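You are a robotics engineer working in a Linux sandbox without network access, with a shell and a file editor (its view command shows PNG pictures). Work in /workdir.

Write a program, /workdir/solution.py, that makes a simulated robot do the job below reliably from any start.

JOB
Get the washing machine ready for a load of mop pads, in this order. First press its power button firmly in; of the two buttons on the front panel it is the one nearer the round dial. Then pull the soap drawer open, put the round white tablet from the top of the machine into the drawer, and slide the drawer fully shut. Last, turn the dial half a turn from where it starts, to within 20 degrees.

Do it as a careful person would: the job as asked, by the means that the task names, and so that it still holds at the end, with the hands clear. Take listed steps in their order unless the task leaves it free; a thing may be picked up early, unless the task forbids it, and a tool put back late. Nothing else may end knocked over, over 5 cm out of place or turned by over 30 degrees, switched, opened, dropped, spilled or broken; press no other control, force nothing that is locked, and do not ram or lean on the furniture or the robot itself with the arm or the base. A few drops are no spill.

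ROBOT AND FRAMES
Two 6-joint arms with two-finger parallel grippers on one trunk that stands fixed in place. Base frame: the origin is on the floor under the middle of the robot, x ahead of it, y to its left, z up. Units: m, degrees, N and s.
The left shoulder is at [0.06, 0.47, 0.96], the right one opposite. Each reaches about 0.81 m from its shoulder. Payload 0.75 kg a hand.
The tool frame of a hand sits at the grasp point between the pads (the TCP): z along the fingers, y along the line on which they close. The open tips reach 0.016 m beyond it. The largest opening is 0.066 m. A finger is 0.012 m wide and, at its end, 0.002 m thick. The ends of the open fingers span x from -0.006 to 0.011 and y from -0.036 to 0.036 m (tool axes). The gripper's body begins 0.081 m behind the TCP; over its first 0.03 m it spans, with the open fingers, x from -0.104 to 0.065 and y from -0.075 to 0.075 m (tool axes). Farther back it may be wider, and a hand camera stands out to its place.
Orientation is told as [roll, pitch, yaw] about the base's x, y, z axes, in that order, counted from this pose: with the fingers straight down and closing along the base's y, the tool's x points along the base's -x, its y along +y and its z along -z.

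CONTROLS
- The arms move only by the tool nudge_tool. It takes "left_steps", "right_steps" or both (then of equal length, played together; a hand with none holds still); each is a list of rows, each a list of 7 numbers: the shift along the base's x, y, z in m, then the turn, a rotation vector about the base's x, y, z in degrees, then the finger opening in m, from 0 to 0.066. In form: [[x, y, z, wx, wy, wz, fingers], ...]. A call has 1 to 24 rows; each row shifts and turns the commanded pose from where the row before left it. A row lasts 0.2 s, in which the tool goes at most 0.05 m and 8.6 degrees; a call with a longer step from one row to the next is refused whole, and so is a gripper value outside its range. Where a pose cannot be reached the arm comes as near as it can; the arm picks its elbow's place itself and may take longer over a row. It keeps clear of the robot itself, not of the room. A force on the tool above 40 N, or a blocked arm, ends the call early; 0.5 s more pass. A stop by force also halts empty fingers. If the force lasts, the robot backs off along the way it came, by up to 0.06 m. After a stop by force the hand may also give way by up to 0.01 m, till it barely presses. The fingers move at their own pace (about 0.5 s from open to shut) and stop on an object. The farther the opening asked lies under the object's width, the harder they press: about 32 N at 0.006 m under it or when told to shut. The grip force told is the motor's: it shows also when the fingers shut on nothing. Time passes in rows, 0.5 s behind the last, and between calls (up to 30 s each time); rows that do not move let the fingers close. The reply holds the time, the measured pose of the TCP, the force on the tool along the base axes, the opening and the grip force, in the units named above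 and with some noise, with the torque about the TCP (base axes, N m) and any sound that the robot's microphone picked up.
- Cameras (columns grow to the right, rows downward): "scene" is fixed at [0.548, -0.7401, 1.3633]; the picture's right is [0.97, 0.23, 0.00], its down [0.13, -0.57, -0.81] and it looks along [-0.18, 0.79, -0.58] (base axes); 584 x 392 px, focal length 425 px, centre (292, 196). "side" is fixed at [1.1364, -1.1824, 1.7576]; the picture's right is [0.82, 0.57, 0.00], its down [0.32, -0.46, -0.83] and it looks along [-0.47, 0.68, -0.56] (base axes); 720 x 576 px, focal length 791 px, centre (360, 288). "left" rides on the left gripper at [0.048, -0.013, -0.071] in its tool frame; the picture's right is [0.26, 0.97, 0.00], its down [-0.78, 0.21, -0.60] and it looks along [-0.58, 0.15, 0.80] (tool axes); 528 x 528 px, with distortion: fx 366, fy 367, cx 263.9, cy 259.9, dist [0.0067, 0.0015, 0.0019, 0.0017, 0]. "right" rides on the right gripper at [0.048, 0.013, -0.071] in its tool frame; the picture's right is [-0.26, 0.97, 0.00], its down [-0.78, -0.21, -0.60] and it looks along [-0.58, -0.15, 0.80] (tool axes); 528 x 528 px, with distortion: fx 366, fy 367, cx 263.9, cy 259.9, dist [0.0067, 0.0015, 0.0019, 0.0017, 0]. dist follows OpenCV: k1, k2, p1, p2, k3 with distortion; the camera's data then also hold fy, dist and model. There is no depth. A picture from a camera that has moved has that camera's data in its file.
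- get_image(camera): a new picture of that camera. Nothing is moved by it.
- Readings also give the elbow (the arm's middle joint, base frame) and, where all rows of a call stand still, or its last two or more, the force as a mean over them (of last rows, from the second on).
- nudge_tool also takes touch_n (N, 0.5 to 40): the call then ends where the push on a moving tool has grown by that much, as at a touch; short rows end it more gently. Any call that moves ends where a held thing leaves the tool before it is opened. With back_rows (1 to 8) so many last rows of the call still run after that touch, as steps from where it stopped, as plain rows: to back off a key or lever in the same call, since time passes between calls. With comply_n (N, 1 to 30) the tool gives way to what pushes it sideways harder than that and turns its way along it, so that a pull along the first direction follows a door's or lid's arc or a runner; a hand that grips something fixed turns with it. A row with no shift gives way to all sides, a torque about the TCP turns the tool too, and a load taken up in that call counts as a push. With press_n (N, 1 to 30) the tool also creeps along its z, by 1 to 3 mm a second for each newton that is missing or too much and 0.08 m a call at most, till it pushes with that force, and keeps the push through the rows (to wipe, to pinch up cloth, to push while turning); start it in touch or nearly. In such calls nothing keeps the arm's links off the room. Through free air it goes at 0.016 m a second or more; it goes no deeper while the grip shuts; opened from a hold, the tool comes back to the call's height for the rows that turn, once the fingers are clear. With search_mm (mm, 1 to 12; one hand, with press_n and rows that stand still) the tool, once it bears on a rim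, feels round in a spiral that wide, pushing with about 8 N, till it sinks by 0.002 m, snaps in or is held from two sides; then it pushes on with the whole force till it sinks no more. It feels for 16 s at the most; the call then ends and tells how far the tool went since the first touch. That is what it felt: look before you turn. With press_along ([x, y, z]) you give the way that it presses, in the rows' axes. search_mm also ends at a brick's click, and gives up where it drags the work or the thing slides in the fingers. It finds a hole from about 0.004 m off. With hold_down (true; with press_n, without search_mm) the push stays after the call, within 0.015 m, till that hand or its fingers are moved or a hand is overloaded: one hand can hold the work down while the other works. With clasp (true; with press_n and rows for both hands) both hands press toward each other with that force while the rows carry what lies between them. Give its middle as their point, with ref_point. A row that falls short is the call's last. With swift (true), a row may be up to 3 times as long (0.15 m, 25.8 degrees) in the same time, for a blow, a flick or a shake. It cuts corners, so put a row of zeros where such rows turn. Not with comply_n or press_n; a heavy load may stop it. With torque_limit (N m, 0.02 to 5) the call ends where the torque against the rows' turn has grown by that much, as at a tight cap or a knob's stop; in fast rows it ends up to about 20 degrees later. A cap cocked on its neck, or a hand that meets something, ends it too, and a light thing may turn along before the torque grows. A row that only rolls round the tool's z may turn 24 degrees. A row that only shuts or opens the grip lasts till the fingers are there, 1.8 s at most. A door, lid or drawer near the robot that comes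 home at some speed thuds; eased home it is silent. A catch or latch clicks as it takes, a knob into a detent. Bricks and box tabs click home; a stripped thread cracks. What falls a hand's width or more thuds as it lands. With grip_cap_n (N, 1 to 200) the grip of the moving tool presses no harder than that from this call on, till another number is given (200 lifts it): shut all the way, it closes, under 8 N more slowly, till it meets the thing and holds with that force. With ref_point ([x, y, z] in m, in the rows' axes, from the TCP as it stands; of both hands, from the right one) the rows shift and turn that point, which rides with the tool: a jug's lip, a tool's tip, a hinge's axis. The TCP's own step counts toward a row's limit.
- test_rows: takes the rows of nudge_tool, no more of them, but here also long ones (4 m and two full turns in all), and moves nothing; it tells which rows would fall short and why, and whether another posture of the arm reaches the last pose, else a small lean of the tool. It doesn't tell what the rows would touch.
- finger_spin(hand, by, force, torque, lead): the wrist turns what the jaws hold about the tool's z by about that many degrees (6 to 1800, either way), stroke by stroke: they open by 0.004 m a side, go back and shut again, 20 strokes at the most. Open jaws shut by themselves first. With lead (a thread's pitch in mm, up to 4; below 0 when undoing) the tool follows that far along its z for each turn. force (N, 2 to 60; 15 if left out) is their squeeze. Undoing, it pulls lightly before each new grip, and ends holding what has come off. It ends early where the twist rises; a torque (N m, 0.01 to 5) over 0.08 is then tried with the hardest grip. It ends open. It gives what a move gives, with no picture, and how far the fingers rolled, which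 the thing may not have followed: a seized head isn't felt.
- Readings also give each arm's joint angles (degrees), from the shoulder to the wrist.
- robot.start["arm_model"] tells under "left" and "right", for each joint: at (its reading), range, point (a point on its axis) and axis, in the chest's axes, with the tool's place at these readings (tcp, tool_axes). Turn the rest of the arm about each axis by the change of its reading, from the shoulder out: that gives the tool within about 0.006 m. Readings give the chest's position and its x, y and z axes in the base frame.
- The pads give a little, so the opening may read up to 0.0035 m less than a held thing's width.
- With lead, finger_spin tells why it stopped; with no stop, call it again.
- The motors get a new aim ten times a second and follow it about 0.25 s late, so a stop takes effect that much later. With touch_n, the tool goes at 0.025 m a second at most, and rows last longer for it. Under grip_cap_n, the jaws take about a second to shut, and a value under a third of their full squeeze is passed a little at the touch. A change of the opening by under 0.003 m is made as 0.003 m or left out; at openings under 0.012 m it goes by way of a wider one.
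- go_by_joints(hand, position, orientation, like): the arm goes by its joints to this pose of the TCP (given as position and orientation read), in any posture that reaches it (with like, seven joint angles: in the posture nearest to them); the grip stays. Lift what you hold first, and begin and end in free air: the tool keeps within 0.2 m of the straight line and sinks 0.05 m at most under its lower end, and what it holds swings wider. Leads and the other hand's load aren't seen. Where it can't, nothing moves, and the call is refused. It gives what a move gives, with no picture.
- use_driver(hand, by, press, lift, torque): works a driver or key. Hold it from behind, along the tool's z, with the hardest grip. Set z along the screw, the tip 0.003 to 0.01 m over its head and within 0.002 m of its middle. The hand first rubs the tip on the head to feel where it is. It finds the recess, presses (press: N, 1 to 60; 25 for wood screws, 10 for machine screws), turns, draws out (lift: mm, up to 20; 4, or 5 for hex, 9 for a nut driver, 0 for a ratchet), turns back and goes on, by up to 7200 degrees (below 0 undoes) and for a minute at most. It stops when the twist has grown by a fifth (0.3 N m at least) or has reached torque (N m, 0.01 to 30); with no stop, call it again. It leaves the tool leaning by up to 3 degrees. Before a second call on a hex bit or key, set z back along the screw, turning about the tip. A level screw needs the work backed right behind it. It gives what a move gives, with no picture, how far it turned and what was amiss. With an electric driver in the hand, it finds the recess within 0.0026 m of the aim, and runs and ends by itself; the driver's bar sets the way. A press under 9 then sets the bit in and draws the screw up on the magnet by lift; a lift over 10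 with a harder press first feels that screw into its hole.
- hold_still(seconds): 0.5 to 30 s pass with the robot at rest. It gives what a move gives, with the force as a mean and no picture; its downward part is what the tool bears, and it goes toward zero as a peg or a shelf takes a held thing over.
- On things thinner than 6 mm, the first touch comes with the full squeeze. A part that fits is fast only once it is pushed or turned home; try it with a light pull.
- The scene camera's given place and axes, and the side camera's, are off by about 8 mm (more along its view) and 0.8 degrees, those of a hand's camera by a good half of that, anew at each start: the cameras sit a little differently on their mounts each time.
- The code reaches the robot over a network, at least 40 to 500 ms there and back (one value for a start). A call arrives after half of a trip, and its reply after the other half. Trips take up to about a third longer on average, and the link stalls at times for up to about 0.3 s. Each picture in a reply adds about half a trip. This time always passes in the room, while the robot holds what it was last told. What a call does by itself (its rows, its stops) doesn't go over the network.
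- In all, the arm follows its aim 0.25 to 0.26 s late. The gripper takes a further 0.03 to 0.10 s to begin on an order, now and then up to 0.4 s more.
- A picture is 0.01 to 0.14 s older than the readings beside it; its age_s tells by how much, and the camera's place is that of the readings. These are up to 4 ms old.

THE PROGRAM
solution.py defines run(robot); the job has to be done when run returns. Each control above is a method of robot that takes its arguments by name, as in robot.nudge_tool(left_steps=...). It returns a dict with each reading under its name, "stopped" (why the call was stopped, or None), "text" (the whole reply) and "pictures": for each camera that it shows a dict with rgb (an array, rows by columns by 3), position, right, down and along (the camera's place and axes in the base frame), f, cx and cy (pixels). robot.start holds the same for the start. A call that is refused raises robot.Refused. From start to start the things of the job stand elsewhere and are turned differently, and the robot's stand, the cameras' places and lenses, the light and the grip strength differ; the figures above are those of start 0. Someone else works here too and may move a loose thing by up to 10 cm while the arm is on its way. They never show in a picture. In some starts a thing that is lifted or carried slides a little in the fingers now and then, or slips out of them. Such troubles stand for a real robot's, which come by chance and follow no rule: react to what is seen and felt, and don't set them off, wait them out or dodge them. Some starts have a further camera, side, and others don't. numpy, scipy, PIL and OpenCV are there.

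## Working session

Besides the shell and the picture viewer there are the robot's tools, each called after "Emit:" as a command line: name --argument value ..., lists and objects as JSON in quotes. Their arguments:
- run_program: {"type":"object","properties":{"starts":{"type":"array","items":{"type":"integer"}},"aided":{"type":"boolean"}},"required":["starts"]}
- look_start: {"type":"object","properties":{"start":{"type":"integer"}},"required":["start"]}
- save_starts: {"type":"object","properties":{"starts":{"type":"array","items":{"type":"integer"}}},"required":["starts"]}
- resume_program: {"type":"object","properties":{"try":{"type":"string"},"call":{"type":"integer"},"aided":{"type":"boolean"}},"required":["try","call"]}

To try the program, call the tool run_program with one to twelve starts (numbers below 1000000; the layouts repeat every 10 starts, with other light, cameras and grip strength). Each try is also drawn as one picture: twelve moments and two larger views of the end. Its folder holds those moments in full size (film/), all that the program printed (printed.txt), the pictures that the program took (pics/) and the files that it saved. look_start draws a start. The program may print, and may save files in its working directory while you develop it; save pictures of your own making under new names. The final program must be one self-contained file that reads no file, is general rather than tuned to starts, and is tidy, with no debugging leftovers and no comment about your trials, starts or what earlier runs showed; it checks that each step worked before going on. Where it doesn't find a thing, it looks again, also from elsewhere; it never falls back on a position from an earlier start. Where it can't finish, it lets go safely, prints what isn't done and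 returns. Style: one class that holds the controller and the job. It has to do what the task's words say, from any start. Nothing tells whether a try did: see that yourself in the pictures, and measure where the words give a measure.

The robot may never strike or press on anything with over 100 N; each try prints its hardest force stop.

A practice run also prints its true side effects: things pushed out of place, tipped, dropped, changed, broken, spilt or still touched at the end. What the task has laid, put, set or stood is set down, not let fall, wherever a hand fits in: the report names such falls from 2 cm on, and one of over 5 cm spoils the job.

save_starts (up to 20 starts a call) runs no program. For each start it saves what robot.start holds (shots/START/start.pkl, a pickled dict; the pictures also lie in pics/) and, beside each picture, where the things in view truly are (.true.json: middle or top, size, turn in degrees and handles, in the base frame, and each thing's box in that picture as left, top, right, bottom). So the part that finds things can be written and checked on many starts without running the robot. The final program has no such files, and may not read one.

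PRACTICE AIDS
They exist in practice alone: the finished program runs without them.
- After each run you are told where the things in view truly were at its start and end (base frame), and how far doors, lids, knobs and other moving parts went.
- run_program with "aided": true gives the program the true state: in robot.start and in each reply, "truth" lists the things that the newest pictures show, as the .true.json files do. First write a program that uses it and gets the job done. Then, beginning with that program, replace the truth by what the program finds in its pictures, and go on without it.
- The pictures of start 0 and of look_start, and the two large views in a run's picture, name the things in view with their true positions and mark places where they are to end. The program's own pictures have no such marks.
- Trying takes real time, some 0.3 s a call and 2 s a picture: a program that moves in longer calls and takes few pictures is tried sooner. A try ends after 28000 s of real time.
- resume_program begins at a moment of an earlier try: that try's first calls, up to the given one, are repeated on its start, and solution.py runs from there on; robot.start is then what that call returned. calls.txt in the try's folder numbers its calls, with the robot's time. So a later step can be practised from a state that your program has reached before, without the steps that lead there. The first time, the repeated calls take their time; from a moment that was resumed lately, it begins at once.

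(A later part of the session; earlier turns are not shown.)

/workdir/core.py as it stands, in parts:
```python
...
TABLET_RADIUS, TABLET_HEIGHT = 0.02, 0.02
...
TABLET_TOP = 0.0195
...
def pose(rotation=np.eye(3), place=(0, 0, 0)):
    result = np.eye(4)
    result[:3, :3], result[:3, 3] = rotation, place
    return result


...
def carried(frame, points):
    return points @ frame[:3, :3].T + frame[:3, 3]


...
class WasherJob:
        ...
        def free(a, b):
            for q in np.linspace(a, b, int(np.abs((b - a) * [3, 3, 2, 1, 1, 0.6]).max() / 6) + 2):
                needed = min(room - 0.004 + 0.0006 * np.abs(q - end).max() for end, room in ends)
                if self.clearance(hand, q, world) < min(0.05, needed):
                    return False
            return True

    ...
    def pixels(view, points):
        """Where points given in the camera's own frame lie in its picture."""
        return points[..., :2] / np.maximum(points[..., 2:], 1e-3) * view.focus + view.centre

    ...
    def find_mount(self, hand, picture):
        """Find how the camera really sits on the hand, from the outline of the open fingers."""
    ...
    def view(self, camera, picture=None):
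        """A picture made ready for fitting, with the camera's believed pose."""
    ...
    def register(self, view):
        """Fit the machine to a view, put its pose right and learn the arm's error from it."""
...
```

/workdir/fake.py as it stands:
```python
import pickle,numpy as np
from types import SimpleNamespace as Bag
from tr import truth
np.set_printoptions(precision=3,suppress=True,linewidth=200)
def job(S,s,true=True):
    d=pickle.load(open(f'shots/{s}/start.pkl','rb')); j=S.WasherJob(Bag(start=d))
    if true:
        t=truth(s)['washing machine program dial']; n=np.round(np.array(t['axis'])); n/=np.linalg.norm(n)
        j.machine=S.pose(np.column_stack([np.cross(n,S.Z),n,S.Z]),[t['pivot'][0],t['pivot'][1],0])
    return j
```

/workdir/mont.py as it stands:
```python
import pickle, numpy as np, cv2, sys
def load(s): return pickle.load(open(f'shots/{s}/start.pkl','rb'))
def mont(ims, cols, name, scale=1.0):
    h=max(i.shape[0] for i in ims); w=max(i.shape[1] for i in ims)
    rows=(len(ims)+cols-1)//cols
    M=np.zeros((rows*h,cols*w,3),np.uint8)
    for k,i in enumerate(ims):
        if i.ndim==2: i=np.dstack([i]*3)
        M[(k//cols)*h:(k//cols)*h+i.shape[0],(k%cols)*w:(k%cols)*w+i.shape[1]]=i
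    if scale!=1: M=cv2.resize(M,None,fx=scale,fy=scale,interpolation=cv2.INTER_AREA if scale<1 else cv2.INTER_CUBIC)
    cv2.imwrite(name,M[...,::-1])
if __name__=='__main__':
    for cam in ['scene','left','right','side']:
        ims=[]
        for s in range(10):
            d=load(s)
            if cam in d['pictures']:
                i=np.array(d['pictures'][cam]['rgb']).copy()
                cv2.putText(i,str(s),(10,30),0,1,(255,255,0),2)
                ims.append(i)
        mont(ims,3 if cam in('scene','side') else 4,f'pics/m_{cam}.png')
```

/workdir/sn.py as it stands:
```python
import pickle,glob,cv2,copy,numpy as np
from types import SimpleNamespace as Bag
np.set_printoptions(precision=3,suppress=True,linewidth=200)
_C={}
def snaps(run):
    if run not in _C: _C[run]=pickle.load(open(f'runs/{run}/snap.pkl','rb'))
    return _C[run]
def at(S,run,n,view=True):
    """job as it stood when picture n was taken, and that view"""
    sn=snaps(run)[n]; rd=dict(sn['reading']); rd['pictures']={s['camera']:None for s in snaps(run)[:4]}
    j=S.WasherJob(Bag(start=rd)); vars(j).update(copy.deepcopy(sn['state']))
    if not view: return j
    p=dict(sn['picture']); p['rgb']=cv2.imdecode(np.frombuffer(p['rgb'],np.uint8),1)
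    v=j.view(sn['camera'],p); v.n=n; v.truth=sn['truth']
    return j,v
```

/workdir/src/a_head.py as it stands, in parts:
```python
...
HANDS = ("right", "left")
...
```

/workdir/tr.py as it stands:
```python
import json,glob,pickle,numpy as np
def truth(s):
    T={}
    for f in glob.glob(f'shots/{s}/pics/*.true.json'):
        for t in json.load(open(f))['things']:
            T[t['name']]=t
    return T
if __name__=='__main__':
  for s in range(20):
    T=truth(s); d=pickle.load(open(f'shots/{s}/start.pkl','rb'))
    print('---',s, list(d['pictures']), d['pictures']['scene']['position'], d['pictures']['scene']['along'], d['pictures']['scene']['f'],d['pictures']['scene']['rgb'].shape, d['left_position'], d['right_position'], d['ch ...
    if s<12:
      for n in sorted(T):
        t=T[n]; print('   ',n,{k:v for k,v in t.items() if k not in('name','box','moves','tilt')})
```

View /workdir/pics/m7.png

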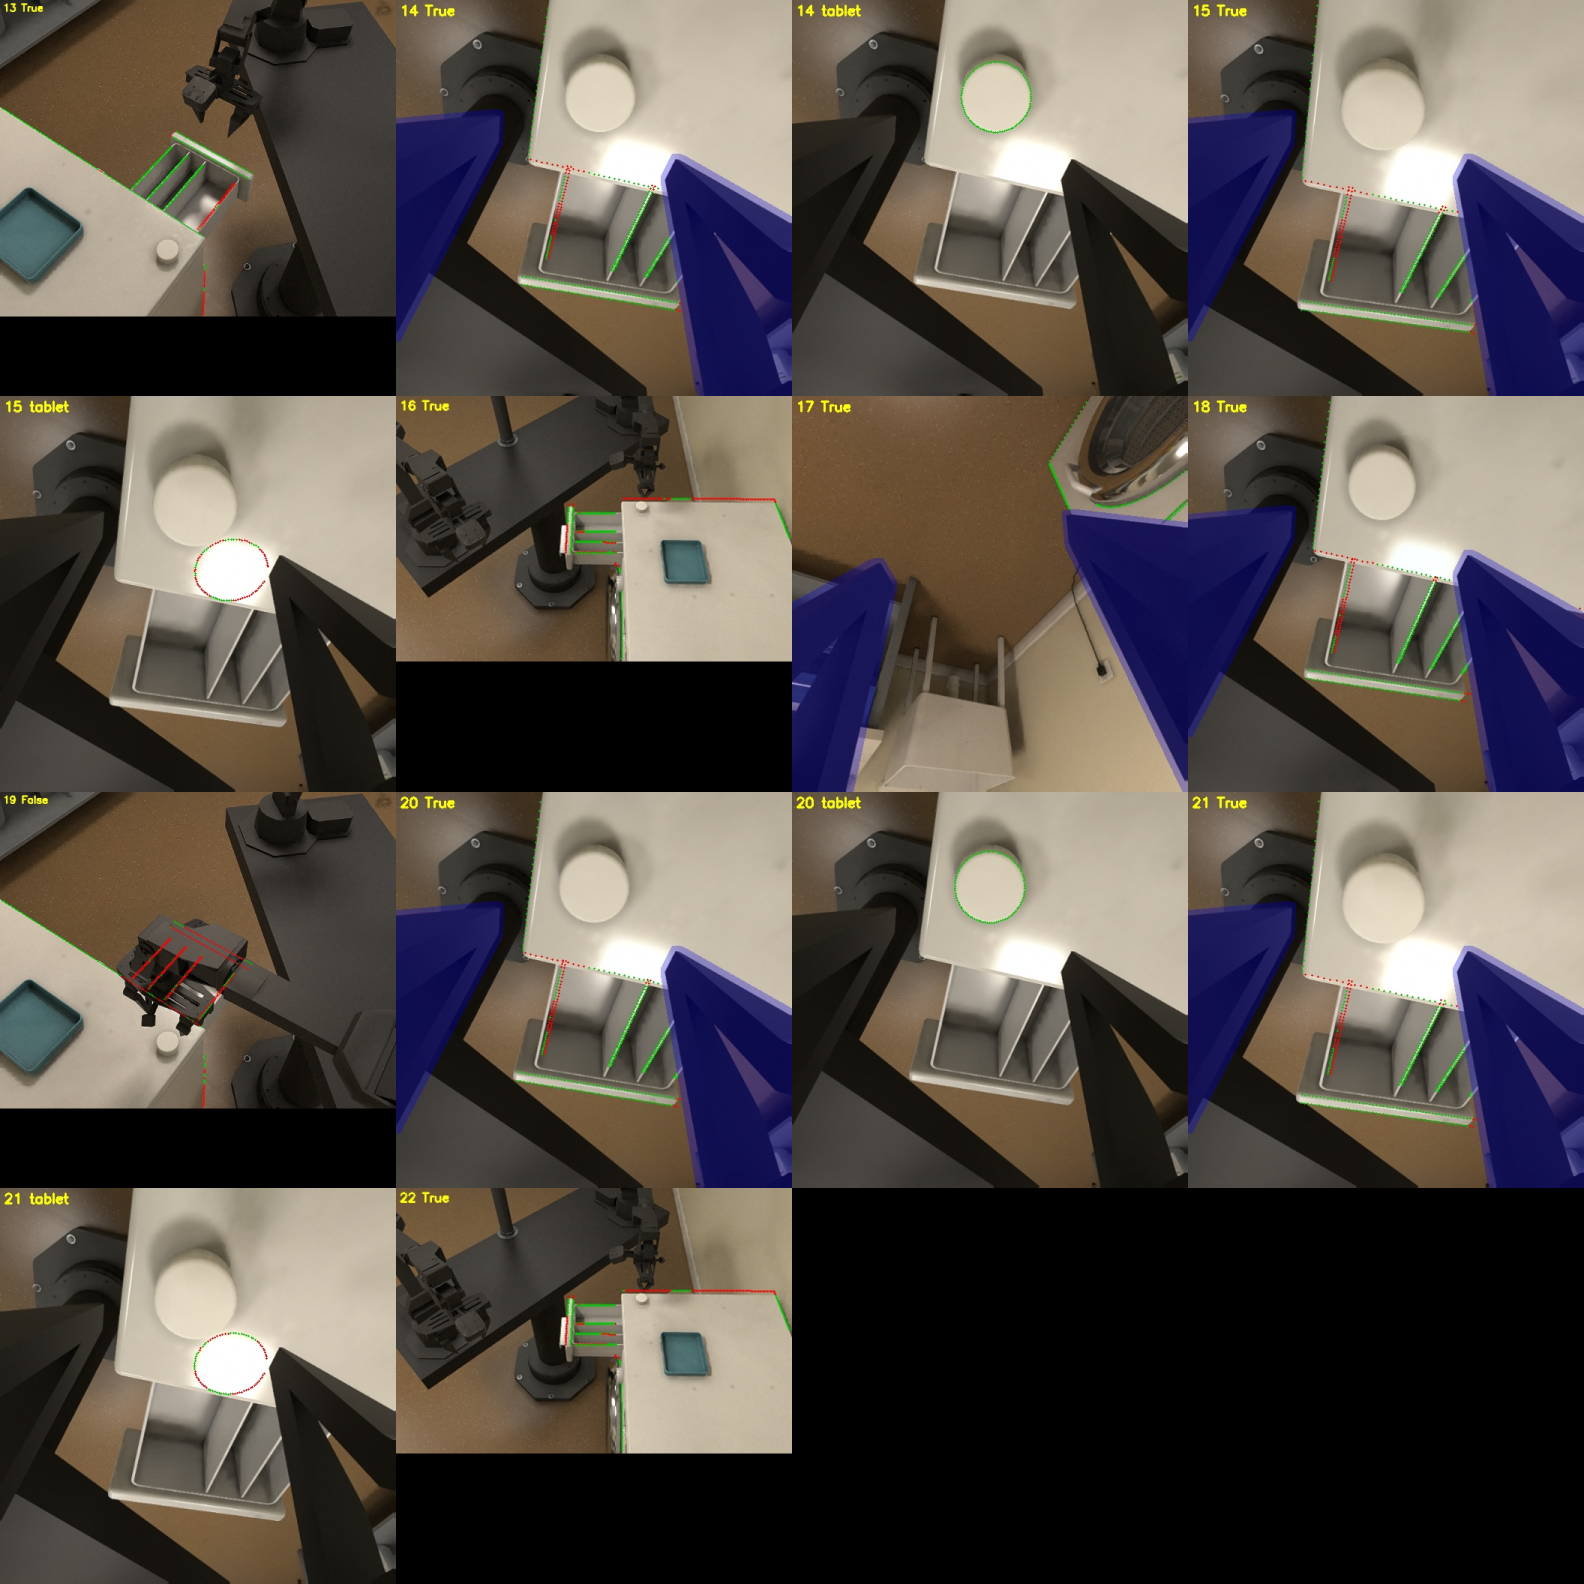

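View /workdir/pics/m.png

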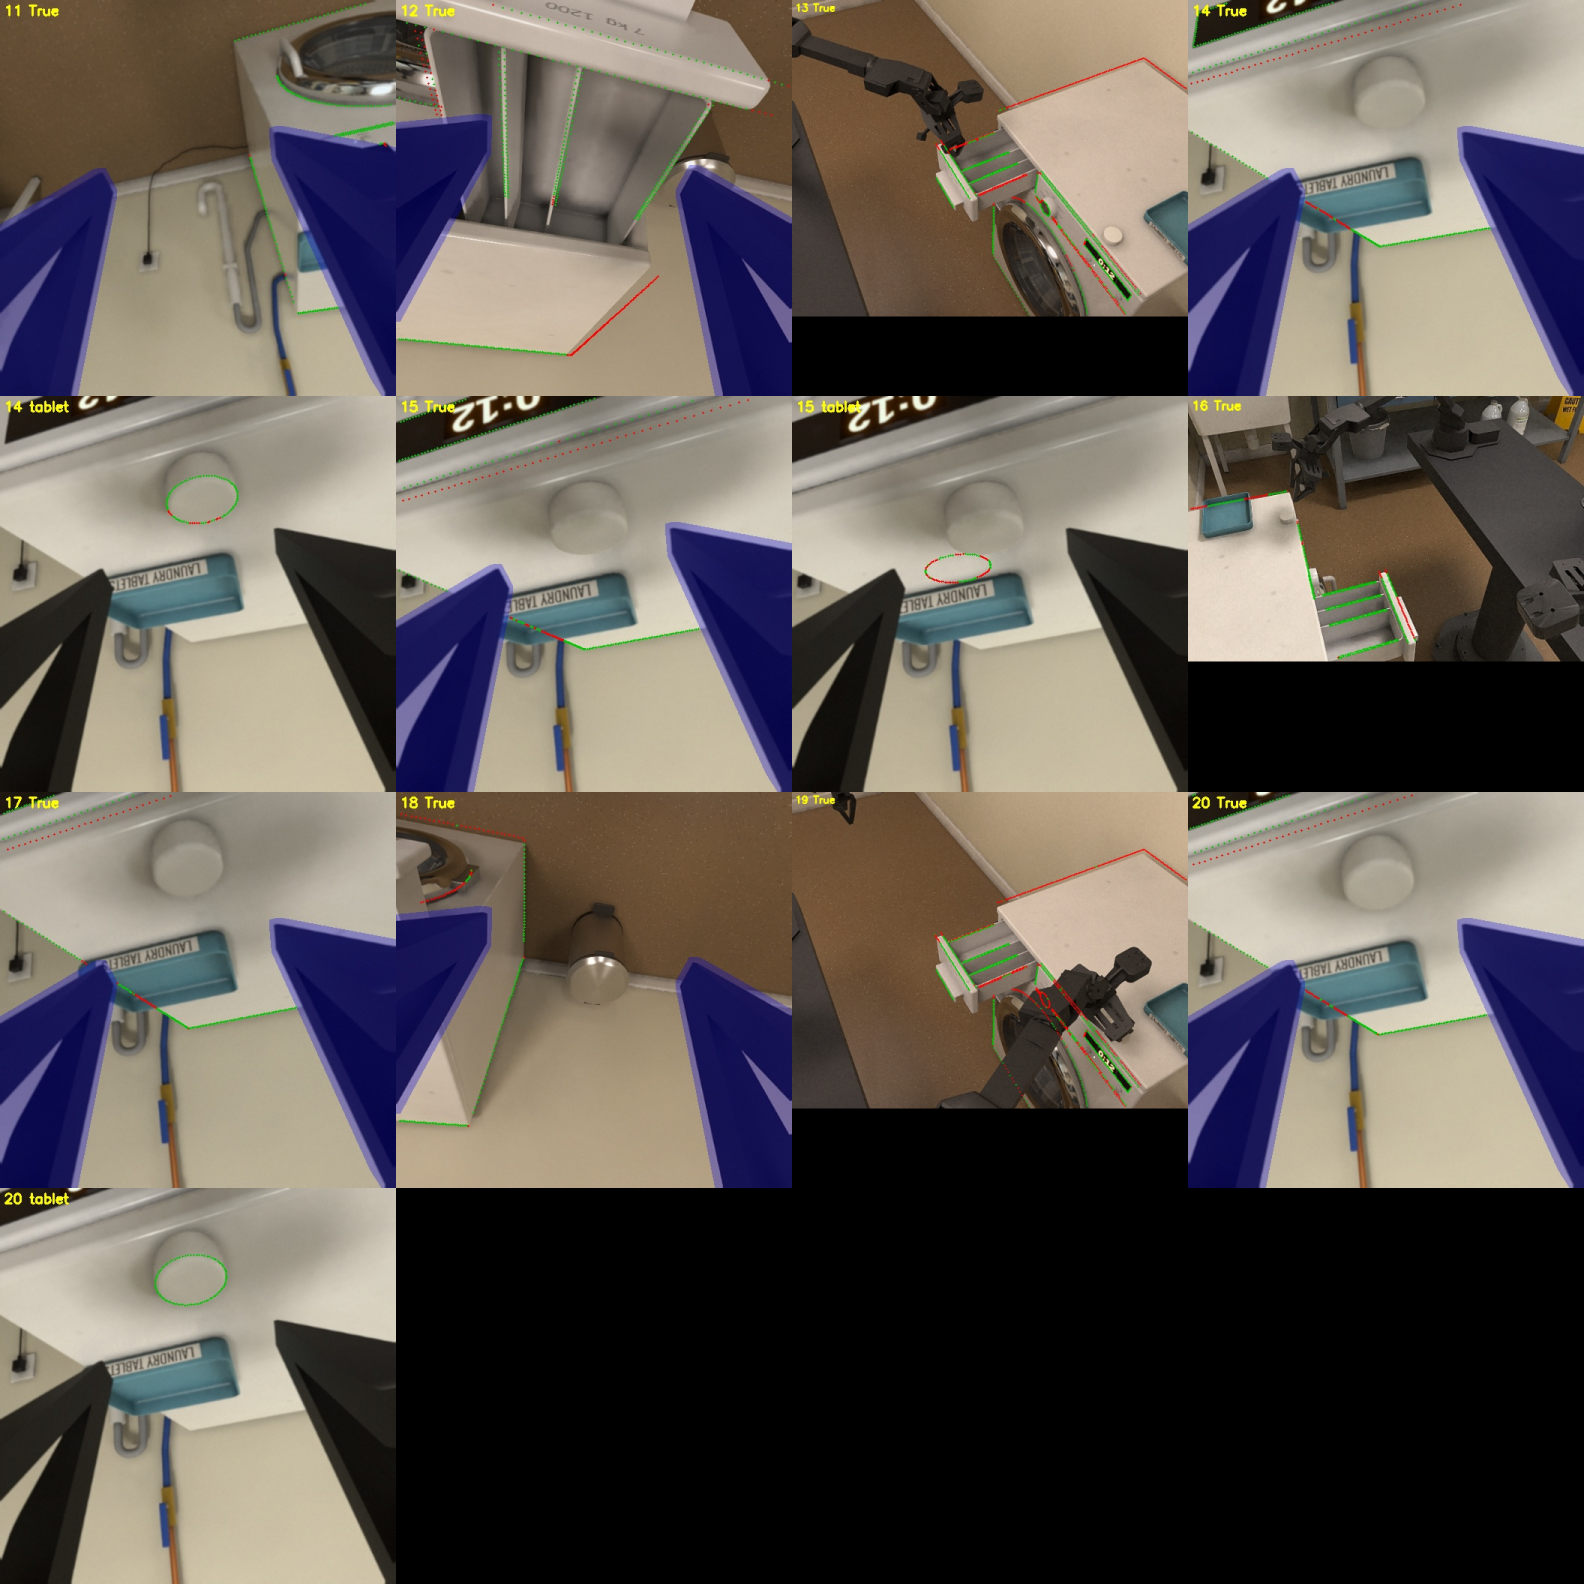

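```bash
cd /workdir && cat > t1.py <<'EOF'
import core as S,time
from sn import *
from mont import mont
ims=[]
for run,n in [('010_start0',14),('010_start0',18),('010_start2',14),('010_start2',16),('010_start7',15),('010_start8',14),('010_start8',15),('010_start0',11),('010_start0',10),('010_start2',13),('010_start8',16),('010_start7',16)]:
    j,v=at(S,run,n); j.register(v); t=v.truth['laundry tablet']; 
    c=S.carried(np.linalg.inv(j.machine),np.array(t['centre'])); loc=S.carried(np.linalg.inv(v.pose),c); a=j.pixels(v,loc); r=int(0.04*v.focus[0]/loc[2])
    print(run,n,t.get('box'),a,r)
    cr=cv2.getRectSubPix(v.rgb,(2*r,2*r),tuple(a)); g=cv2.getRectSubPix(v.light,(2*r,2*r),tuple(a)); w=cv2.getRectSubPix(v.white,(2*r,2*r),tuple(a))
    f=lambda g,k:np.clip((g-np.median(g))*k+128,0,255).astype(np.uint8)
    ims+=[cv2.resize(x,(260,260),interpolation=cv2.INTER_CUBIC) for x in (cr,f(g,600))]
mont(ims,6,'pics/m.png')
EOF
python3 t1.py
```

```text
010_start0 14 None [276.524 121.53 ] 97
010_start0 18 None [218.12 179.19] 60
010_start2 14 None [300.08  102.726] 102
010_start2 16 None [285.739  65.932] 104
010_start7 15 None [242.995 125.782] 111
010_start8 14 None [263.413 133.852] 91
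010_start8 15 None [254.2   174.497] 100
010_start0 11 None [361.89  398.903] 40
010_start0 10 None [356.712 158.901] 17
010_start2 13 None [257.301 221.874] 31
010_start8 16 None [144.092 176.091] 20
010_start7 16 None [361.383 157.325] 16
```

View /workdir/pics/m.png

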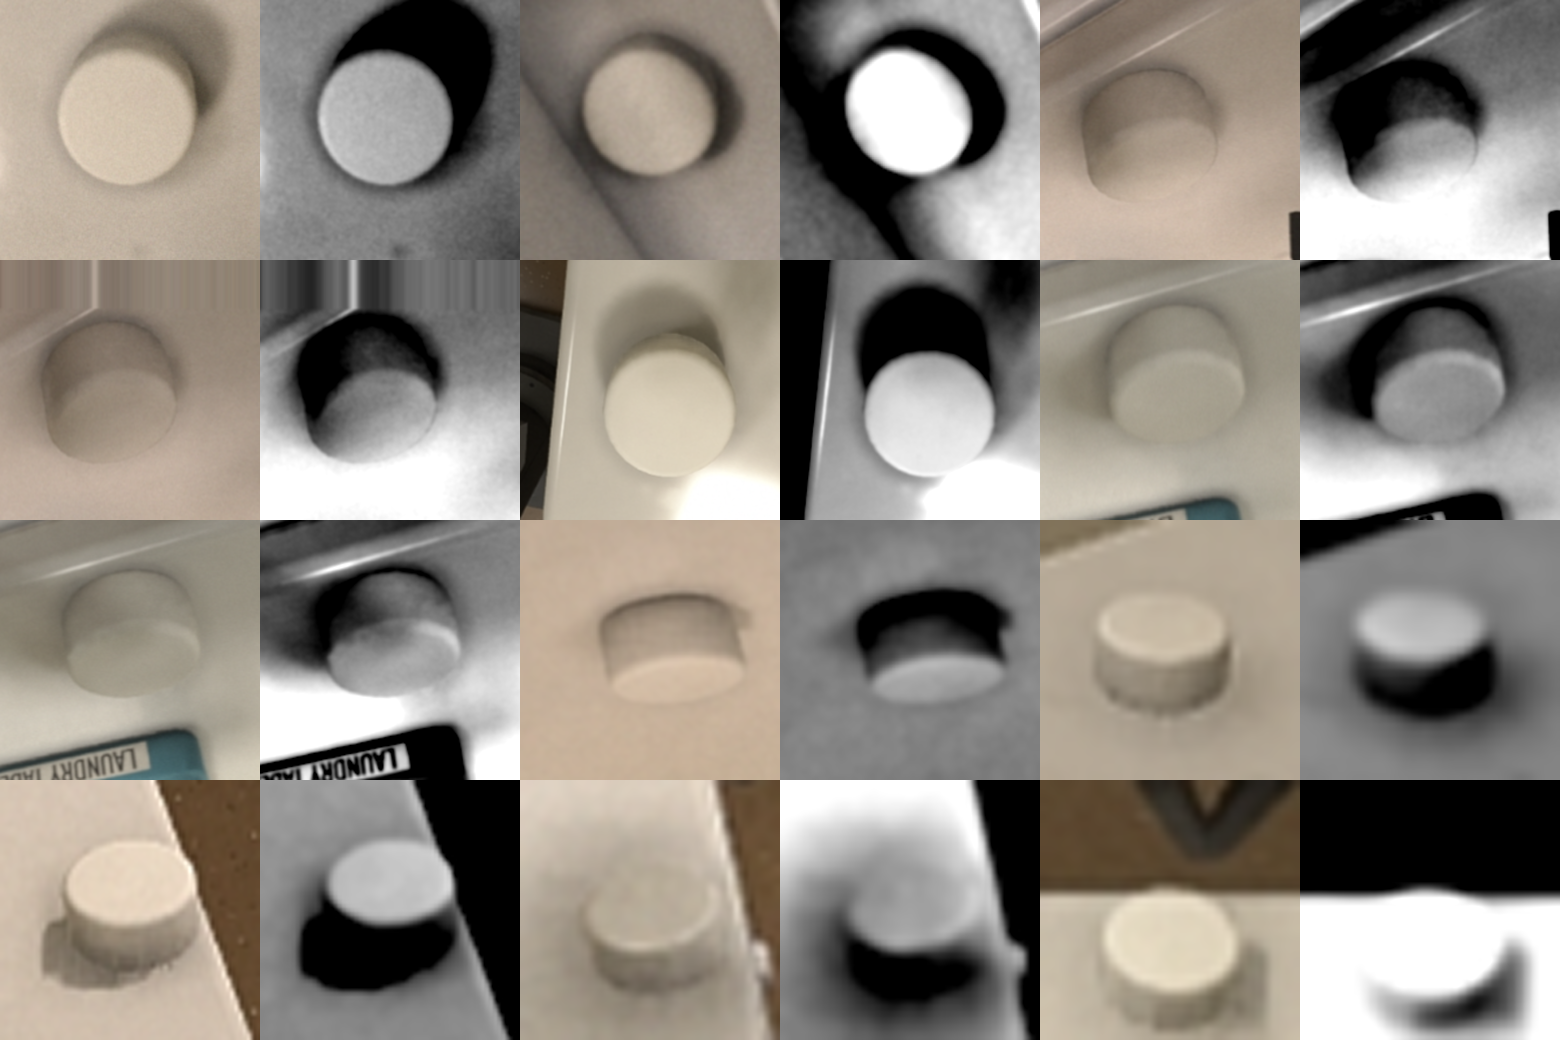

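```bash
cd /workdir && cat > ds.py <<'EOF'
# cache of registered views with the true tablet place (machine frame as believed)
import core as S,sys,os,json,pickle
from sn import *
from fake import job
from tr import truth
def slim(v,c,name,vis):
    return dict(name=name,png=cv2.imencode('.png',v.rgb)[1].tobytes(),free=np.packbits(v.free),pose=v.pose,focus=v.focus,centre=v.centre,camera=v.camera,true=c,vis=vis)
def load():
    for f in sorted(glob.glob('ds/*.pkl')):
        for d in pickle.load(open(f,'rb')): yield d
def fat(d):
    rgb=cv2.imdecode(np.frombuffer(d['png'],np.uint8),1); logs=np.log(cv2.GaussianBlur(rgb.astype(np.float32),(0,0),1)+25)
    return Bag(rgb=rgb,free=np.unpackbits(d['free'])[:rgb.shape[0]*rgb.shape[1]].reshape(rgb.shape[:2])>0,pose=d['pose'],focus=d['focus'],centre=d['centre'],camera=d['camera'],light=logs.mean(2),white=1.8*logs[...,2]-0.8*logs[...,0],name=d['name'],true=d['true'],vis=d['vis'])
if __name__=='__main__':
  os.makedirs('ds',exist_ok=True)
  for a in sys.argv[1:]:
    out=[]
    if a.isdigit():
        s=int(a); j=job(S,s); P=j.robot.start['pictures']; c=S.carried(np.linalg.inv(j.machine),np.array(truth(s)['laundry tablet']['centre']))
        for h in S.HANDS: j.find_mount(h,P[h])
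        for cam,p in P.items():
            v=j.view(cam,p)
            vis=any(t['name']=='laundry tablet' and 'box' in t for t in json.load(open(f'shots/{s}/pics/000_{cam}.true.json'))['things'])
            if j.register(v): out.append(slim(v,c,f's{s}{cam}',vis))
    else:
        for n in range(4,len(snaps(a))):
            j,v=at(S,a,n); t=v.truth.get('laundry tablet')
            if t and not any(x.holds for x in j.arms.values()) and j.register(v): out.append(slim(v,S.carried(np.linalg.inv(j.machine),np.array(t['centre'])),f'{a}:{n}',None))
    pickle.dump(out,open(f'ds/{a}.pkl','wb'))
EOF
(python3 ds.py 0 1 2 3 4 5 6 7 8 9 10 11 12 13 14 15 16 17 18 19 & python3 ds.py 010_start0 010_start2 010_start7 010_start8; wait); ls ds | wc -l; du -sh ds
```

```text
24
72M	ds
```

```bash
cd /workdir && cat > det.py <<'EOF'
import core as S,sys,time,cv2,numpy as np,ds
from core import *
J=WasherJob
P=Bag(s1=1.0,s2=3.0,bp=3.0,floor=1.0,pol=0.5,mix=0.5)
def blur(a,s): return cv2.GaussianBlur(a,(0,0),s)
def grain(view):
    fine=view.light-blur(view.light,P.bp)
    dx,dy=cv2.Sobel(fine,cv2.CV_32F,1,0),cv2.Sobel(fine,cv2.CV_32F,0,1)
    e=dx*dx+dy*dy; floor=P.floor*np.median(e)
    scale=P.mix*blur(e,P.s1)+(1-P.mix)*blur(e,P.s2)+floor
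    view.grain=np.dstack([blur(dx*dx-dy*dy,P.s1)/scale,blur(2*dx*dy,P.s1)/scale,dx/np.sqrt(scale),dy/np.sqrt(scale)])*view.free[...,None]
def outline(view,middles,axis=Z,parts=False):
    rays=view.pose[:3,3]-middles
    up=axis*np.sign(rays@axis)[:,None]
    near=rays-(rays@axis)[:,None]*axis; far=np.linalg.norm(near,axis=1,keepdims=True); near=near/far
    limit=np.arccos(np.minimum(1,TABLET_RADIUS/far))
    angle=np.hstack([np.linspace(-np.pi,np.pi,24,endpoint=False)+0*limit,np.linspace(-1,1,11)*limit,np.repeat([-1,1],3)*limit])[...,None]
    level=np.r_[np.full(24,0.97),np.full(11,-0.97),[-0.6,0,0.6]*2][:,None]*TABLET_HEIGHT/2
    side=np.cross(up,near)[:,None]; near=near[:,None]; up=up[:,None]
    out=np.cos(angle)*near+np.sin(angle)*side
    places=middles[:,None]+level*up+out*np.r_[np.full(24,TABLET_TOP),np.full(17,0.0198)][:,None]
    along=(np.cos(angle)*side-np.sin(angle)*near)
    along[:,35:]=up; along[:,24:35]*=limit[...,None]/1.3
    B=np.linalg.inv(view.pose)
    at=J.pixels(view,carried(B,places)); t=J.pixels(view,carried(B,places+0.001*along))-at
    g=cv2.remap(view.grain,np.clip(at,-9,1e4).astype(np.float32),None,cv2.INTER_LINEAR)
    l=np.hypot(t[...,0],t[...,1])+1e-9
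    fit=((t[...,1]**2-t[...,0]**2)*g[...,0]-2*t[...,0]*t[...,1]*g[...,1])/l
    pol=(t[...,1]*g[...,2]-t[...,0]*g[...,3])
    a=fit.sum(1)/l.sum(1); b=pol[:,7:18].sum(1)/l[:,7:18].sum(1); c=pol[:,:24].sum(1)/l[:,:24].sum(1)
    if parts: return a,b,c
    return (a+P.pol*b)/(1+P.pol)
def cands(view,low,high,k=4):
    c,r=np.meshgrid(np.arange(0,view.free.shape[1],3),np.arange(0,view.free.shape[0],3)); ok=view.free[r,c]
    rays=np.c_[(np.c_[c[ok],r[ok]]-view.centre)/view.focus,np.ones(ok.sum())]@view.pose[:3,:3].T
    d=(low[2]+0.01-view.pose[2,3])/rays[:,2]; m=view.pose[:3,3]+d[:,None]*rays
    m=m[(d>0)&(m[:,:2]>low[:2]).all(1)&(m[:,:2]<high[:2]).all(1)&(-rays[:,2]/np.linalg.norm(rays,axis=1)>0.25)]
    if not len(m): return []
    sc=np.concatenate([outline(view,m[i:i+8000]) for i in range(0,len(m),8000)]); out=[]
    G=np.array(list(product((-2,-1,0,1,2),(-2,-1,0,1,2),(0,))))
    for _ in range(k):
        b=m[sc.argmax()]; step=np.linalg.norm(b-view.pose[:3,3])/view.focus[0]
        for f in (1,0.4):
            t=b+G*step*f; s=outline(view,t); b=t[s.argmax()]
        out.append((s.max(),b)); sc[np.linalg.norm(m-b,axis=1)<0.025]=-1
    return out
if __name__=='__main__':
    for kv in sys.argv[1:]:
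        k,v=kv.split('='); setattr(P,k,float(v))
    R=[]; t0=time.time()
    for d in ds.load():
        v=ds.fat(d)
        if v.true[2]<0.8: continue
        grain(v); C=cands(v,np.array([-.29,0.01,.85]),np.array([.29,.54,.85]))
        if not C: continue
        good=[c for c in C if np.linalg.norm(c[1]-v.true)<0.022]; bad=[c for c in C if np.linalg.norm(c[1]-v.true)>0.03]
        g=max(good,key=lambda c:c[0],default=None); b=max(bad,key=lambda c:c[0],default=None)
        R.append((v.name,v.vis,np.linalg.norm(v.true-v.pose[:3,3]),g,b,g and outline(v,g[1][None],parts=True),b and outline(v,b[1][None],parts=True)))
    print('time',(time.time()-t0)/len(R))
    f=lambda g,p:'-' if not g else '%.2f (%.2f %.2f %.2f)'%(g[0],p[0][0],p[1][0],p[2][0])
    G=np.array([r[3][0] if r[3] else 0 for r in R]); B=np.array([r[4][0] if r[4] else 0 for r in R]); near=np.array([r[2]<0.3 for r in R])
    print('near good',np.sort(G[near]).round(2)); print('near bad',np.sort(B[near])[-10:].round(2))
    print('far good',np.sort(G[~near&(G>0)]).round(2)); print('far bad',np.sort(B[~near])[-14:].round(2))
    if len(sys.argv)==1:
      for r in R:
        if (r[3] and r[4] and r[3][0]<r[4][0]+0.1) or (not r[3] and r[1]): print(r[0],r[1],'%.2f'%r[2],f(r[3],r[5]),'|',f(r[4],r[6]),r[4] and r[4][1].round(2))
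EOF
python3 det.py
```

```text
time 0.08414659871683493
near good [0.   0.63 0.67 0.68 0.69 0.71 0.74 0.74 0.77 0.84 0.86 0.87 0.88 0.89 0.9  0.9  0.91 0.92 0.95 0.98 0.98 0.99 1.01 1.01 1.06 1.13 1.13 1.13 1.13 1.14 1.14 1.14 1.15 1.15 1.15 1.16 1.18]
near bad [0.63 0.63 0.64 0.64 0.64 0.64 0.65 0.66 0.66 0.68]
far good [0.4  0.42 0.64 0.68 0.74 0.76 0.77 0.77 0.82 0.83 0.84 0.87 0.87 0.9  0.92 0.95 0.95 0.95 0.96 0.96 0.96 0.96 0.97 0.97 0.97 0.97 0.97 0.97 0.98 0.98 0.98 0.99 0.99 1.   1.   1.01 1.02 1.02 1.02
 1.03 1.03 1.04 1.04 1.05 1.05 1.06 1.06 1.06 1.06 1.07 1.07 1.07 1.07 1.08 1.08 1.08 1.09 1.09 1.1  1.1  1.11 1.11 1.11 1.11 1.11 1.12 1.12 1.13 1.14 1.14 1.15 1.15 1.15 1.15 1.16 1.16 1.16 1.16
 1.17 1.17 1.19 1.19]
far bad [0.56 0.56 0.57 0.57 0.58 0.58 0.59 0.6  0.6  0.6  0.65 0.67 0.71 0.73]
010_start2:14 None 0.16 0.63 (0.58 0.75 0.42) | 0.68 (0.47 1.10 0.48) [0.14 0.15 0.86]
010_start8:15 None 0.15 0.68 (0.62 0.80 0.00) | 0.63 (0.57 0.75 0.53) [0.18 0.15 0.86]
010_start8:27 None 0.15 0.71 (0.62 0.88 -0.01) | 0.64 (0.56 0.80 0.54) [0.18 0.15 0.86]
010_start8:31 None 0.90 0.42 (0.24 0.77 0.39) | 0.55 (0.36 0.94 0.59) [0.08 0.05 0.86]
010_start8:33 None 0.15 0.69 (0.62 0.82 0.03) | 0.66 (0.57 0.82 0.63) [0.18 0.15 0.86]
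010_start8:37 None 0.90 0.40 (0.22 0.76 0.35) | 0.60 (0.36 1.06 0.39) [0.06 0.16 0.86]
010_start8:39 None 0.15 0.67 (0.61 0.78 -0.03) | 0.66 (0.57 0.86 0.60) [0.18 0.14 0.86]
s12right True 0.54 - | 0.40 (0.22 0.76 0.42) [0.23 0.27 0.86]
s13left True 0.50 0.64 (0.53 0.84 0.77) | 0.54 (0.34 0.94 0.54) [0.09 0.18 0.86]
s4left True 0.40 - | 0.55 (0.37 0.91 0.45) [0.17 0.14 0.86]
```

```bash
cd /workdir && python3 - <<'EOF'
s=open('det.py').read()
s=s.replace("P=Bag(s1=1.0,","P=Bag(w=1,col=0,s0=0,clip=9,s1=1.0,")
s=s.replace("fine=view.light-blur(view.light,P.bp)","fine=(blur(view.light,P.s0) if P.s0 else view.light)-blur(view.light,P.bp)")
s=s.replace("a=fit.sum(1)/l.sum(1);","""w=l**P.w*(1 if P.w>=0 else 1); a=(np.minimum(fit/l,P.clip)*w).sum(1)/w.sum(1);
    if P.col:
        top=J.pixels(view,carried(B,places[:,:24:3]*0.6+0.4*(middles[:,None]+0.01*up)))
        L=cv2.remap(view.light,np.clip(top,-9,1e4).astype(np.float32),None,cv2.INTER_LINEAR); a=a-P.col*np.clip(L.std(1)-0.03,0,0.2)
    pass;""")
s=s.replace("print('near good',np.sort(G[near]).round(2));","print('near good',np.sort(G[near])[:12].round(2));").replace("np.sort(G[~near&(G>0)]).round(2)","np.sort(G[~near&(G>0)])[:14].round(2)")
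open('det.py','w').write(s)
EOF
run(){ echo "== $*"; python3 det.py $* | tail -4; }
(run w=0; run w=-0.5; run w=0 s0=1 bp=4 s1=1.5 s2=4.5; run w=0 mix=0.8; run w=0 clip=0.7) > a.txt & (run w=0 col=3;  run w=0 floor=0.3; run w=0 floor=3; run w=0 bp=6; run w=0 pol=0.25 ) > b.txt; wait; cat a.txt b.txt
```

```text
== w=0
near good [0.   0.65 0.66 0.68 0.68 0.69 0.75 0.75 0.76 0.85 0.86 0.88]
near bad [0.57 0.58 0.59 0.59 0.59 0.6  0.6  0.6  0.62 0.62]
far good [0.39 0.62 0.65 0.73 0.75 0.76 0.76 0.79 0.79 0.81 0.83 0.83 0.88 0.89]
far bad [0.54 0.54 0.54 0.54 0.54 0.55 0.55 0.56 0.58 0.6  0.61 0.63 0.66 0.68]
== w=-0.5
near good [0.   0.65 0.66 0.67 0.68 0.69 0.75 0.75 0.76 0.85 0.87 0.88]
near bad [0.55 0.56 0.56 0.56 0.57 0.57 0.57 0.57 0.59 0.59]
far good [0.38 0.61 0.64 0.73 0.75 0.75 0.75 0.77 0.78 0.8  0.81 0.81 0.87 0.88]
far bad [0.52 0.52 0.53 0.53 0.53 0.54 0.55 0.56 0.57 0.58 0.6  0.6  0.62 0.65]
== w=0 s0=1 bp=4 s1=1.5 s2=4.5
near good [0.   0.76 0.76 0.77 0.77 0.78 0.86 0.86 0.95 0.96 0.99 0.99]
near bad [0.64 0.64 0.65 0.65 0.66 0.66 0.66 0.66 0.67 0.69]
far good [0.41 0.6  0.6  0.67 0.68 0.68 0.69 0.7  0.73 0.76 0.78 0.79 0.82 0.83]
far bad [0.53 0.53 0.53 0.54 0.55 0.58 0.59 0.6  0.61 0.61 0.64 0.66 0.66 0.68]
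== w=0 mix=0.8
near good [0.   0.61 0.62 0.64 0.65 0.65 0.7  0.72 0.72 0.79 0.82 0.82]
near bad [0.55 0.56 0.57 0.57 0.58 0.58 0.59 0.59 0.59 0.6 ]
far good [0.41 0.57 0.59 0.69 0.71 0.72 0.72 0.72 0.74 0.74 0.8  0.8  0.82 0.83]
far bad [0.51 0.51 0.52 0.52 0.52 0.53 0.53 0.54 0.54 0.55 0.56 0.63 0.66 0.69]
== w=0 clip=0.7
near good [0.   0.56 0.59 0.6  0.61 0.61 0.64 0.68 0.68 0.72 0.74 0.75]
near bad [0.49 0.5  0.51 0.51 0.52 0.52 0.52 0.54 0.54 0.55]
far good [0.37 0.52 0.53 0.63 0.65 0.65 0.66 0.66 0.67 0.69 0.73 0.74 0.75 0.75]
far bad [0.48 0.48 0.48 0.48 0.48 0.49 0.49 0.51 0.52 0.53 0.55 0.57 0.61 0.63]
== w=0 col=3
near good [0.   0.55 0.66 0.68 0.68 0.69 0.7  0.75 0.75 0.85 0.86 0.88]
near bad [0.53 0.54 0.54 0.55 0.56 0.56 0.57 0.59 0.59 0.62]
far good [0.34 0.35 0.62 0.65 0.73 0.75 0.76 0.76 0.79 0.79 0.81 0.83 0.83 0.88]
far bad [0.51 0.52 0.52 0.52 0.53 0.53 0.54 0.55 0.55 0.58 0.59 0.62 0.64 0.67]
== w=0 floor=0.3
near good [0.   0.69 0.72 0.74 0.75 0.76 0.81 0.81 0.82 0.9  0.91 0.93]
near bad [0.58 0.59 0.59 0.59 0.6  0.6  0.61 0.61 0.63 0.63]
far good [0.39 0.63 0.66 0.76 0.78 0.79 0.79 0.8  0.82 0.82 0.88 0.88 0.89 0.93]
far bad [0.54 0.54 0.54 0.55 0.55 0.56 0.56 0.58 0.59 0.6  0.62 0.65 0.67 0.7 ]
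== w=0 floor=3
near good [0.   0.55 0.56 0.56 0.56 0.58 0.63 0.64 0.65 0.74 0.77 0.77]
near bad [0.57 0.57 0.57 0.57 0.58 0.58 0.58 0.59 0.59 0.6 ]
far good [0.39 0.58 0.62 0.67 0.68 0.69 0.69 0.74 0.74 0.75 0.77 0.78 0.79 0.8 ]
far bad [0.52 0.52 0.53 0.53 0.53 0.53 0.53 0.55 0.57 0.57 0.59 0.59 0.63 0.65]
== w=0 bp=6
near good [0.   0.7  0.7  0.71 0.72 0.73 0.8  0.83 0.89 0.91 0.94 0.95]
near bad [0.65 0.65 0.65 0.65 0.65 0.66 0.66 0.67 0.67 0.69]
far good [0.35 0.38 0.61 0.61 0.7  0.7  0.71 0.71 0.75 0.76 0.79 0.81 0.85 0.86]
far bad [0.55 0.55 0.56 0.57 0.57 0.58 0.6  0.6  0.6  0.62 0.63 0.63 0.64 0.66]
== w=0 pol=0.25
near good [0.   0.63 0.63 0.65 0.66 0.66 0.7  0.73 0.74 0.8  0.82 0.83]
near bad [0.53 0.53 0.54 0.54 0.54 0.55 0.55 0.56 0.56 0.57]
far good [0.58 0.6  0.68 0.7  0.7  0.71 0.71 0.73 0.78 0.78 0.78 0.79 0.82 0.85]
far bad [0.47 0.48 0.49 0.49 0.49 0.49 0.49 0.51 0.52 0.54 0.55 0.57 0.58 0.6 ]
```

```bash
cd /workdir && python3 - <<'EOF'
s=open('det.py').read()
s=s.replace("P=Bag(w=1,","P=Bag(k=1.5,z=0,rt=0.0195,rb=0.0198,h=0.97,w=0,").replace("floor=1.0,pol=0.5","floor=0.3,pol=0.25")
s=s.replace("""def grain(view):
    fine=(blur(view.light,P.s0) if P.s0 else view.light)-blur(view.light,P.bp)
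""","""def grain(view):
    k=P.k if view.pose[2,3]<1.05 and view.camera in HANDS else 1
    blur=lambda a,s: cv2.GaussianBlur(a,(0,0),s*k)
    fine=(blur(view.light,0.6))-blur(view.light,P.bp)
""")
s=s.replace("np.full(24,0.97),np.full(11,-0.97)","np.full(24,P.h),np.full(11,-P.h)").replace("np.full(24,TABLET_TOP),np.full(17,0.0198)","np.full(24,P.rt),np.full(17,P.rb)")
s=s.replace("(-2,-1,0,1,2),(0,))))","(-2,-1,0,1,2),(0,) if not P.z else (-1,0,1))))")
open('det.py','w').write(s)
EOF
run(){ echo "== $*"; python3 det.py $* | tail -4; }
(run k=1; run k=1.5; run k=2; run z=1; run rt=0.019; run rt=0.02 ) > a.txt & (run h=0.9;  run rb=0.0203; run rb=0.0193; run bp=2 ; run s2=5; run mix=0.3) > b.txt; wait; cat a.txt b.txt
```

```text
== k=1
near good [0.   0.69 0.72 0.72 0.73 0.74 0.77 0.8  0.82 0.87 0.88 0.9 ]
near bad [0.54 0.54 0.55 0.56 0.56 0.56 0.57 0.57 0.58 0.59]
far good [0.31 0.33 0.59 0.61 0.7  0.7  0.72 0.72 0.73 0.74 0.78 0.78 0.83 0.83]
far bad [0.49 0.49 0.49 0.49 0.5  0.5  0.5  0.51 0.51 0.55 0.57 0.59 0.6  0.62]
== k=1.5
near good [0.   0.79 0.8  0.81 0.81 0.81 0.87 0.9  0.96 1.   1.   1.  ]
near bad [0.56 0.57 0.57 0.58 0.59 0.6  0.6  0.6  0.61 0.62]
far good [0.31 0.33 0.59 0.61 0.7  0.7  0.72 0.72 0.73 0.74 0.78 0.78 0.83 0.83]
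far bad [0.49 0.49 0.49 0.49 0.5  0.5  0.5  0.51 0.51 0.54 0.55 0.55 0.58 0.6 ]
== k=2
near good [0.   0.84 0.84 0.84 0.85 0.87 0.9  0.97 1.   1.04 1.06 1.06]
near bad [0.58 0.58 0.59 0.59 0.59 0.6  0.6  0.61 0.61 0.62]
far good [0.31 0.33 0.59 0.61 0.7  0.7  0.72 0.72 0.73 0.74 0.78 0.78 0.83 0.83]
far bad [0.49 0.49 0.49 0.49 0.5  0.5  0.5  0.51 0.51 0.51 0.52 0.55 0.55 0.57]
== z=1
near good [0.   0.8  0.82 0.82 0.83 0.83 0.87 0.9  0.97 1.01 1.02 1.02]
near bad [0.56 0.57 0.57 0.58 0.6  0.6  0.6  0.6  0.62 0.62]
far good [0.32 0.33 0.6  0.61 0.7  0.7  0.72 0.72 0.73 0.75 0.78 0.78 0.84 0.86]
far bad [0.49 0.49 0.49 0.5  0.5  0.5  0.5  0.51 0.51 0.54 0.55 0.55 0.58 0.6 ]
== rt=0.019
near good [0.   0.76 0.81 0.82 0.82 0.83 0.84 0.86 0.95 1.02 1.02 1.02]
near bad [0.57 0.57 0.57 0.58 0.59 0.6  0.6  0.6  0.62 0.63]
far good [0.32 0.33 0.34 0.59 0.63 0.7  0.7  0.72 0.73 0.74 0.75 0.77 0.78 0.82]
far bad [0.48 0.48 0.5  0.5  0.5  0.51 0.51 0.51 0.52 0.54 0.56 0.56 0.58 0.6 ]
== rt=0.02
near good [0.   0.74 0.74 0.74 0.76 0.79 0.83 0.86 0.9  0.91 0.92 0.92]
near bad [0.56 0.56 0.56 0.58 0.59 0.59 0.59 0.59 0.61 0.61]
far good [0.59 0.6  0.69 0.7  0.71 0.71 0.72 0.73 0.77 0.78 0.83 0.83 0.84 0.84]
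far bad [0.47 0.49 0.49 0.49 0.49 0.5  0.5  0.5  0.51 0.54 0.55 0.55 0.58 0.59]
== h=0.9
near good [0.   0.81 0.84 0.84 0.85 0.85 0.9  0.92 0.99 1.03 1.03 1.03]
near bad [0.57 0.57 0.57 0.58 0.58 0.58 0.58 0.58 0.59 0.6 ]
far good [0.32 0.32 0.33 0.61 0.62 0.7  0.71 0.73 0.73 0.74 0.74 0.79 0.8  0.83]
far bad [0.47 0.47 0.5  0.5  0.5  0.51 0.51 0.51 0.51 0.52 0.53 0.53 0.56 0.56]
== rb=0.0203
near good [0.   0.76 0.76 0.77 0.78 0.79 0.84 0.85 0.93 0.96 0.97 0.98]
near bad [0.56 0.57 0.57 0.58 0.6  0.6  0.61 0.61 0.62 0.62]
far good [0.31 0.33 0.59 0.61 0.69 0.7  0.72 0.72 0.73 0.75 0.76 0.78 0.83 0.83]
far bad [0.48 0.49 0.49 0.5  0.5  0.5  0.5  0.5  0.51 0.54 0.55 0.55 0.58 0.59]
== rb=0.0193
near good [0.   0.8  0.84 0.84 0.84 0.84 0.89 0.92 0.97 0.99 1.01 1.02]
near bad [0.56 0.56 0.57 0.58 0.59 0.6  0.6  0.6  0.62 0.62]
far good [0.32 0.33 0.59 0.61 0.7  0.7  0.72 0.72 0.73 0.75 0.78 0.8  0.83 0.83]
far bad [0.48 0.49 0.49 0.5  0.5  0.5  0.51 0.51 0.51 0.54 0.56 0.56 0.58 0.6 ]
== bp=2
near good [0.   0.75 0.78 0.78 0.79 0.79 0.84 0.85 0.92 0.93 0.95 0.96]
near bad [0.55 0.55 0.56 0.56 0.57 0.58 0.58 0.58 0.59 0.6 ]
far good [0.59 0.61 0.72 0.72 0.74 0.75 0.75 0.77 0.78 0.81 0.85 0.86 0.86 0.86]
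far bad [0.48 0.48 0.48 0.49 0.49 0.49 0.51 0.51 0.52 0.52 0.55 0.56 0.6  0.61]
== s2=5
near good [0.   0.85 0.85 0.86 0.87 0.87 0.92 0.96 1.01 1.06 1.06 1.07]
near bad [0.58 0.59 0.59 0.59 0.59 0.59 0.6  0.61 0.61 0.62]
far good [0.33 0.58 0.59 0.69 0.7  0.71 0.73 0.73 0.73 0.74 0.79 0.8  0.84 0.84]
far bad [0.49 0.51 0.51 0.51 0.51 0.51 0.53 0.53 0.54 0.54 0.56 0.56 0.57 0.58]
== mix=0.3
near good [0.   0.86 0.86 0.87 0.87 0.87 0.93 0.97 1.03 1.07 1.07 1.07]
near bad [0.61 0.61 0.61 0.61 0.61 0.62 0.62 0.63 0.64 0.64]
far good [0.64 0.66 0.74 0.76 0.76 0.76 0.77 0.8  0.84 0.86 0.91 0.91 0.91 0.91]
far bad [0.52 0.53 0.53 0.53 0.53 0.53 0.54 0.55 0.55 0.55 0.56 0.58 0.59 0.6 ]
```

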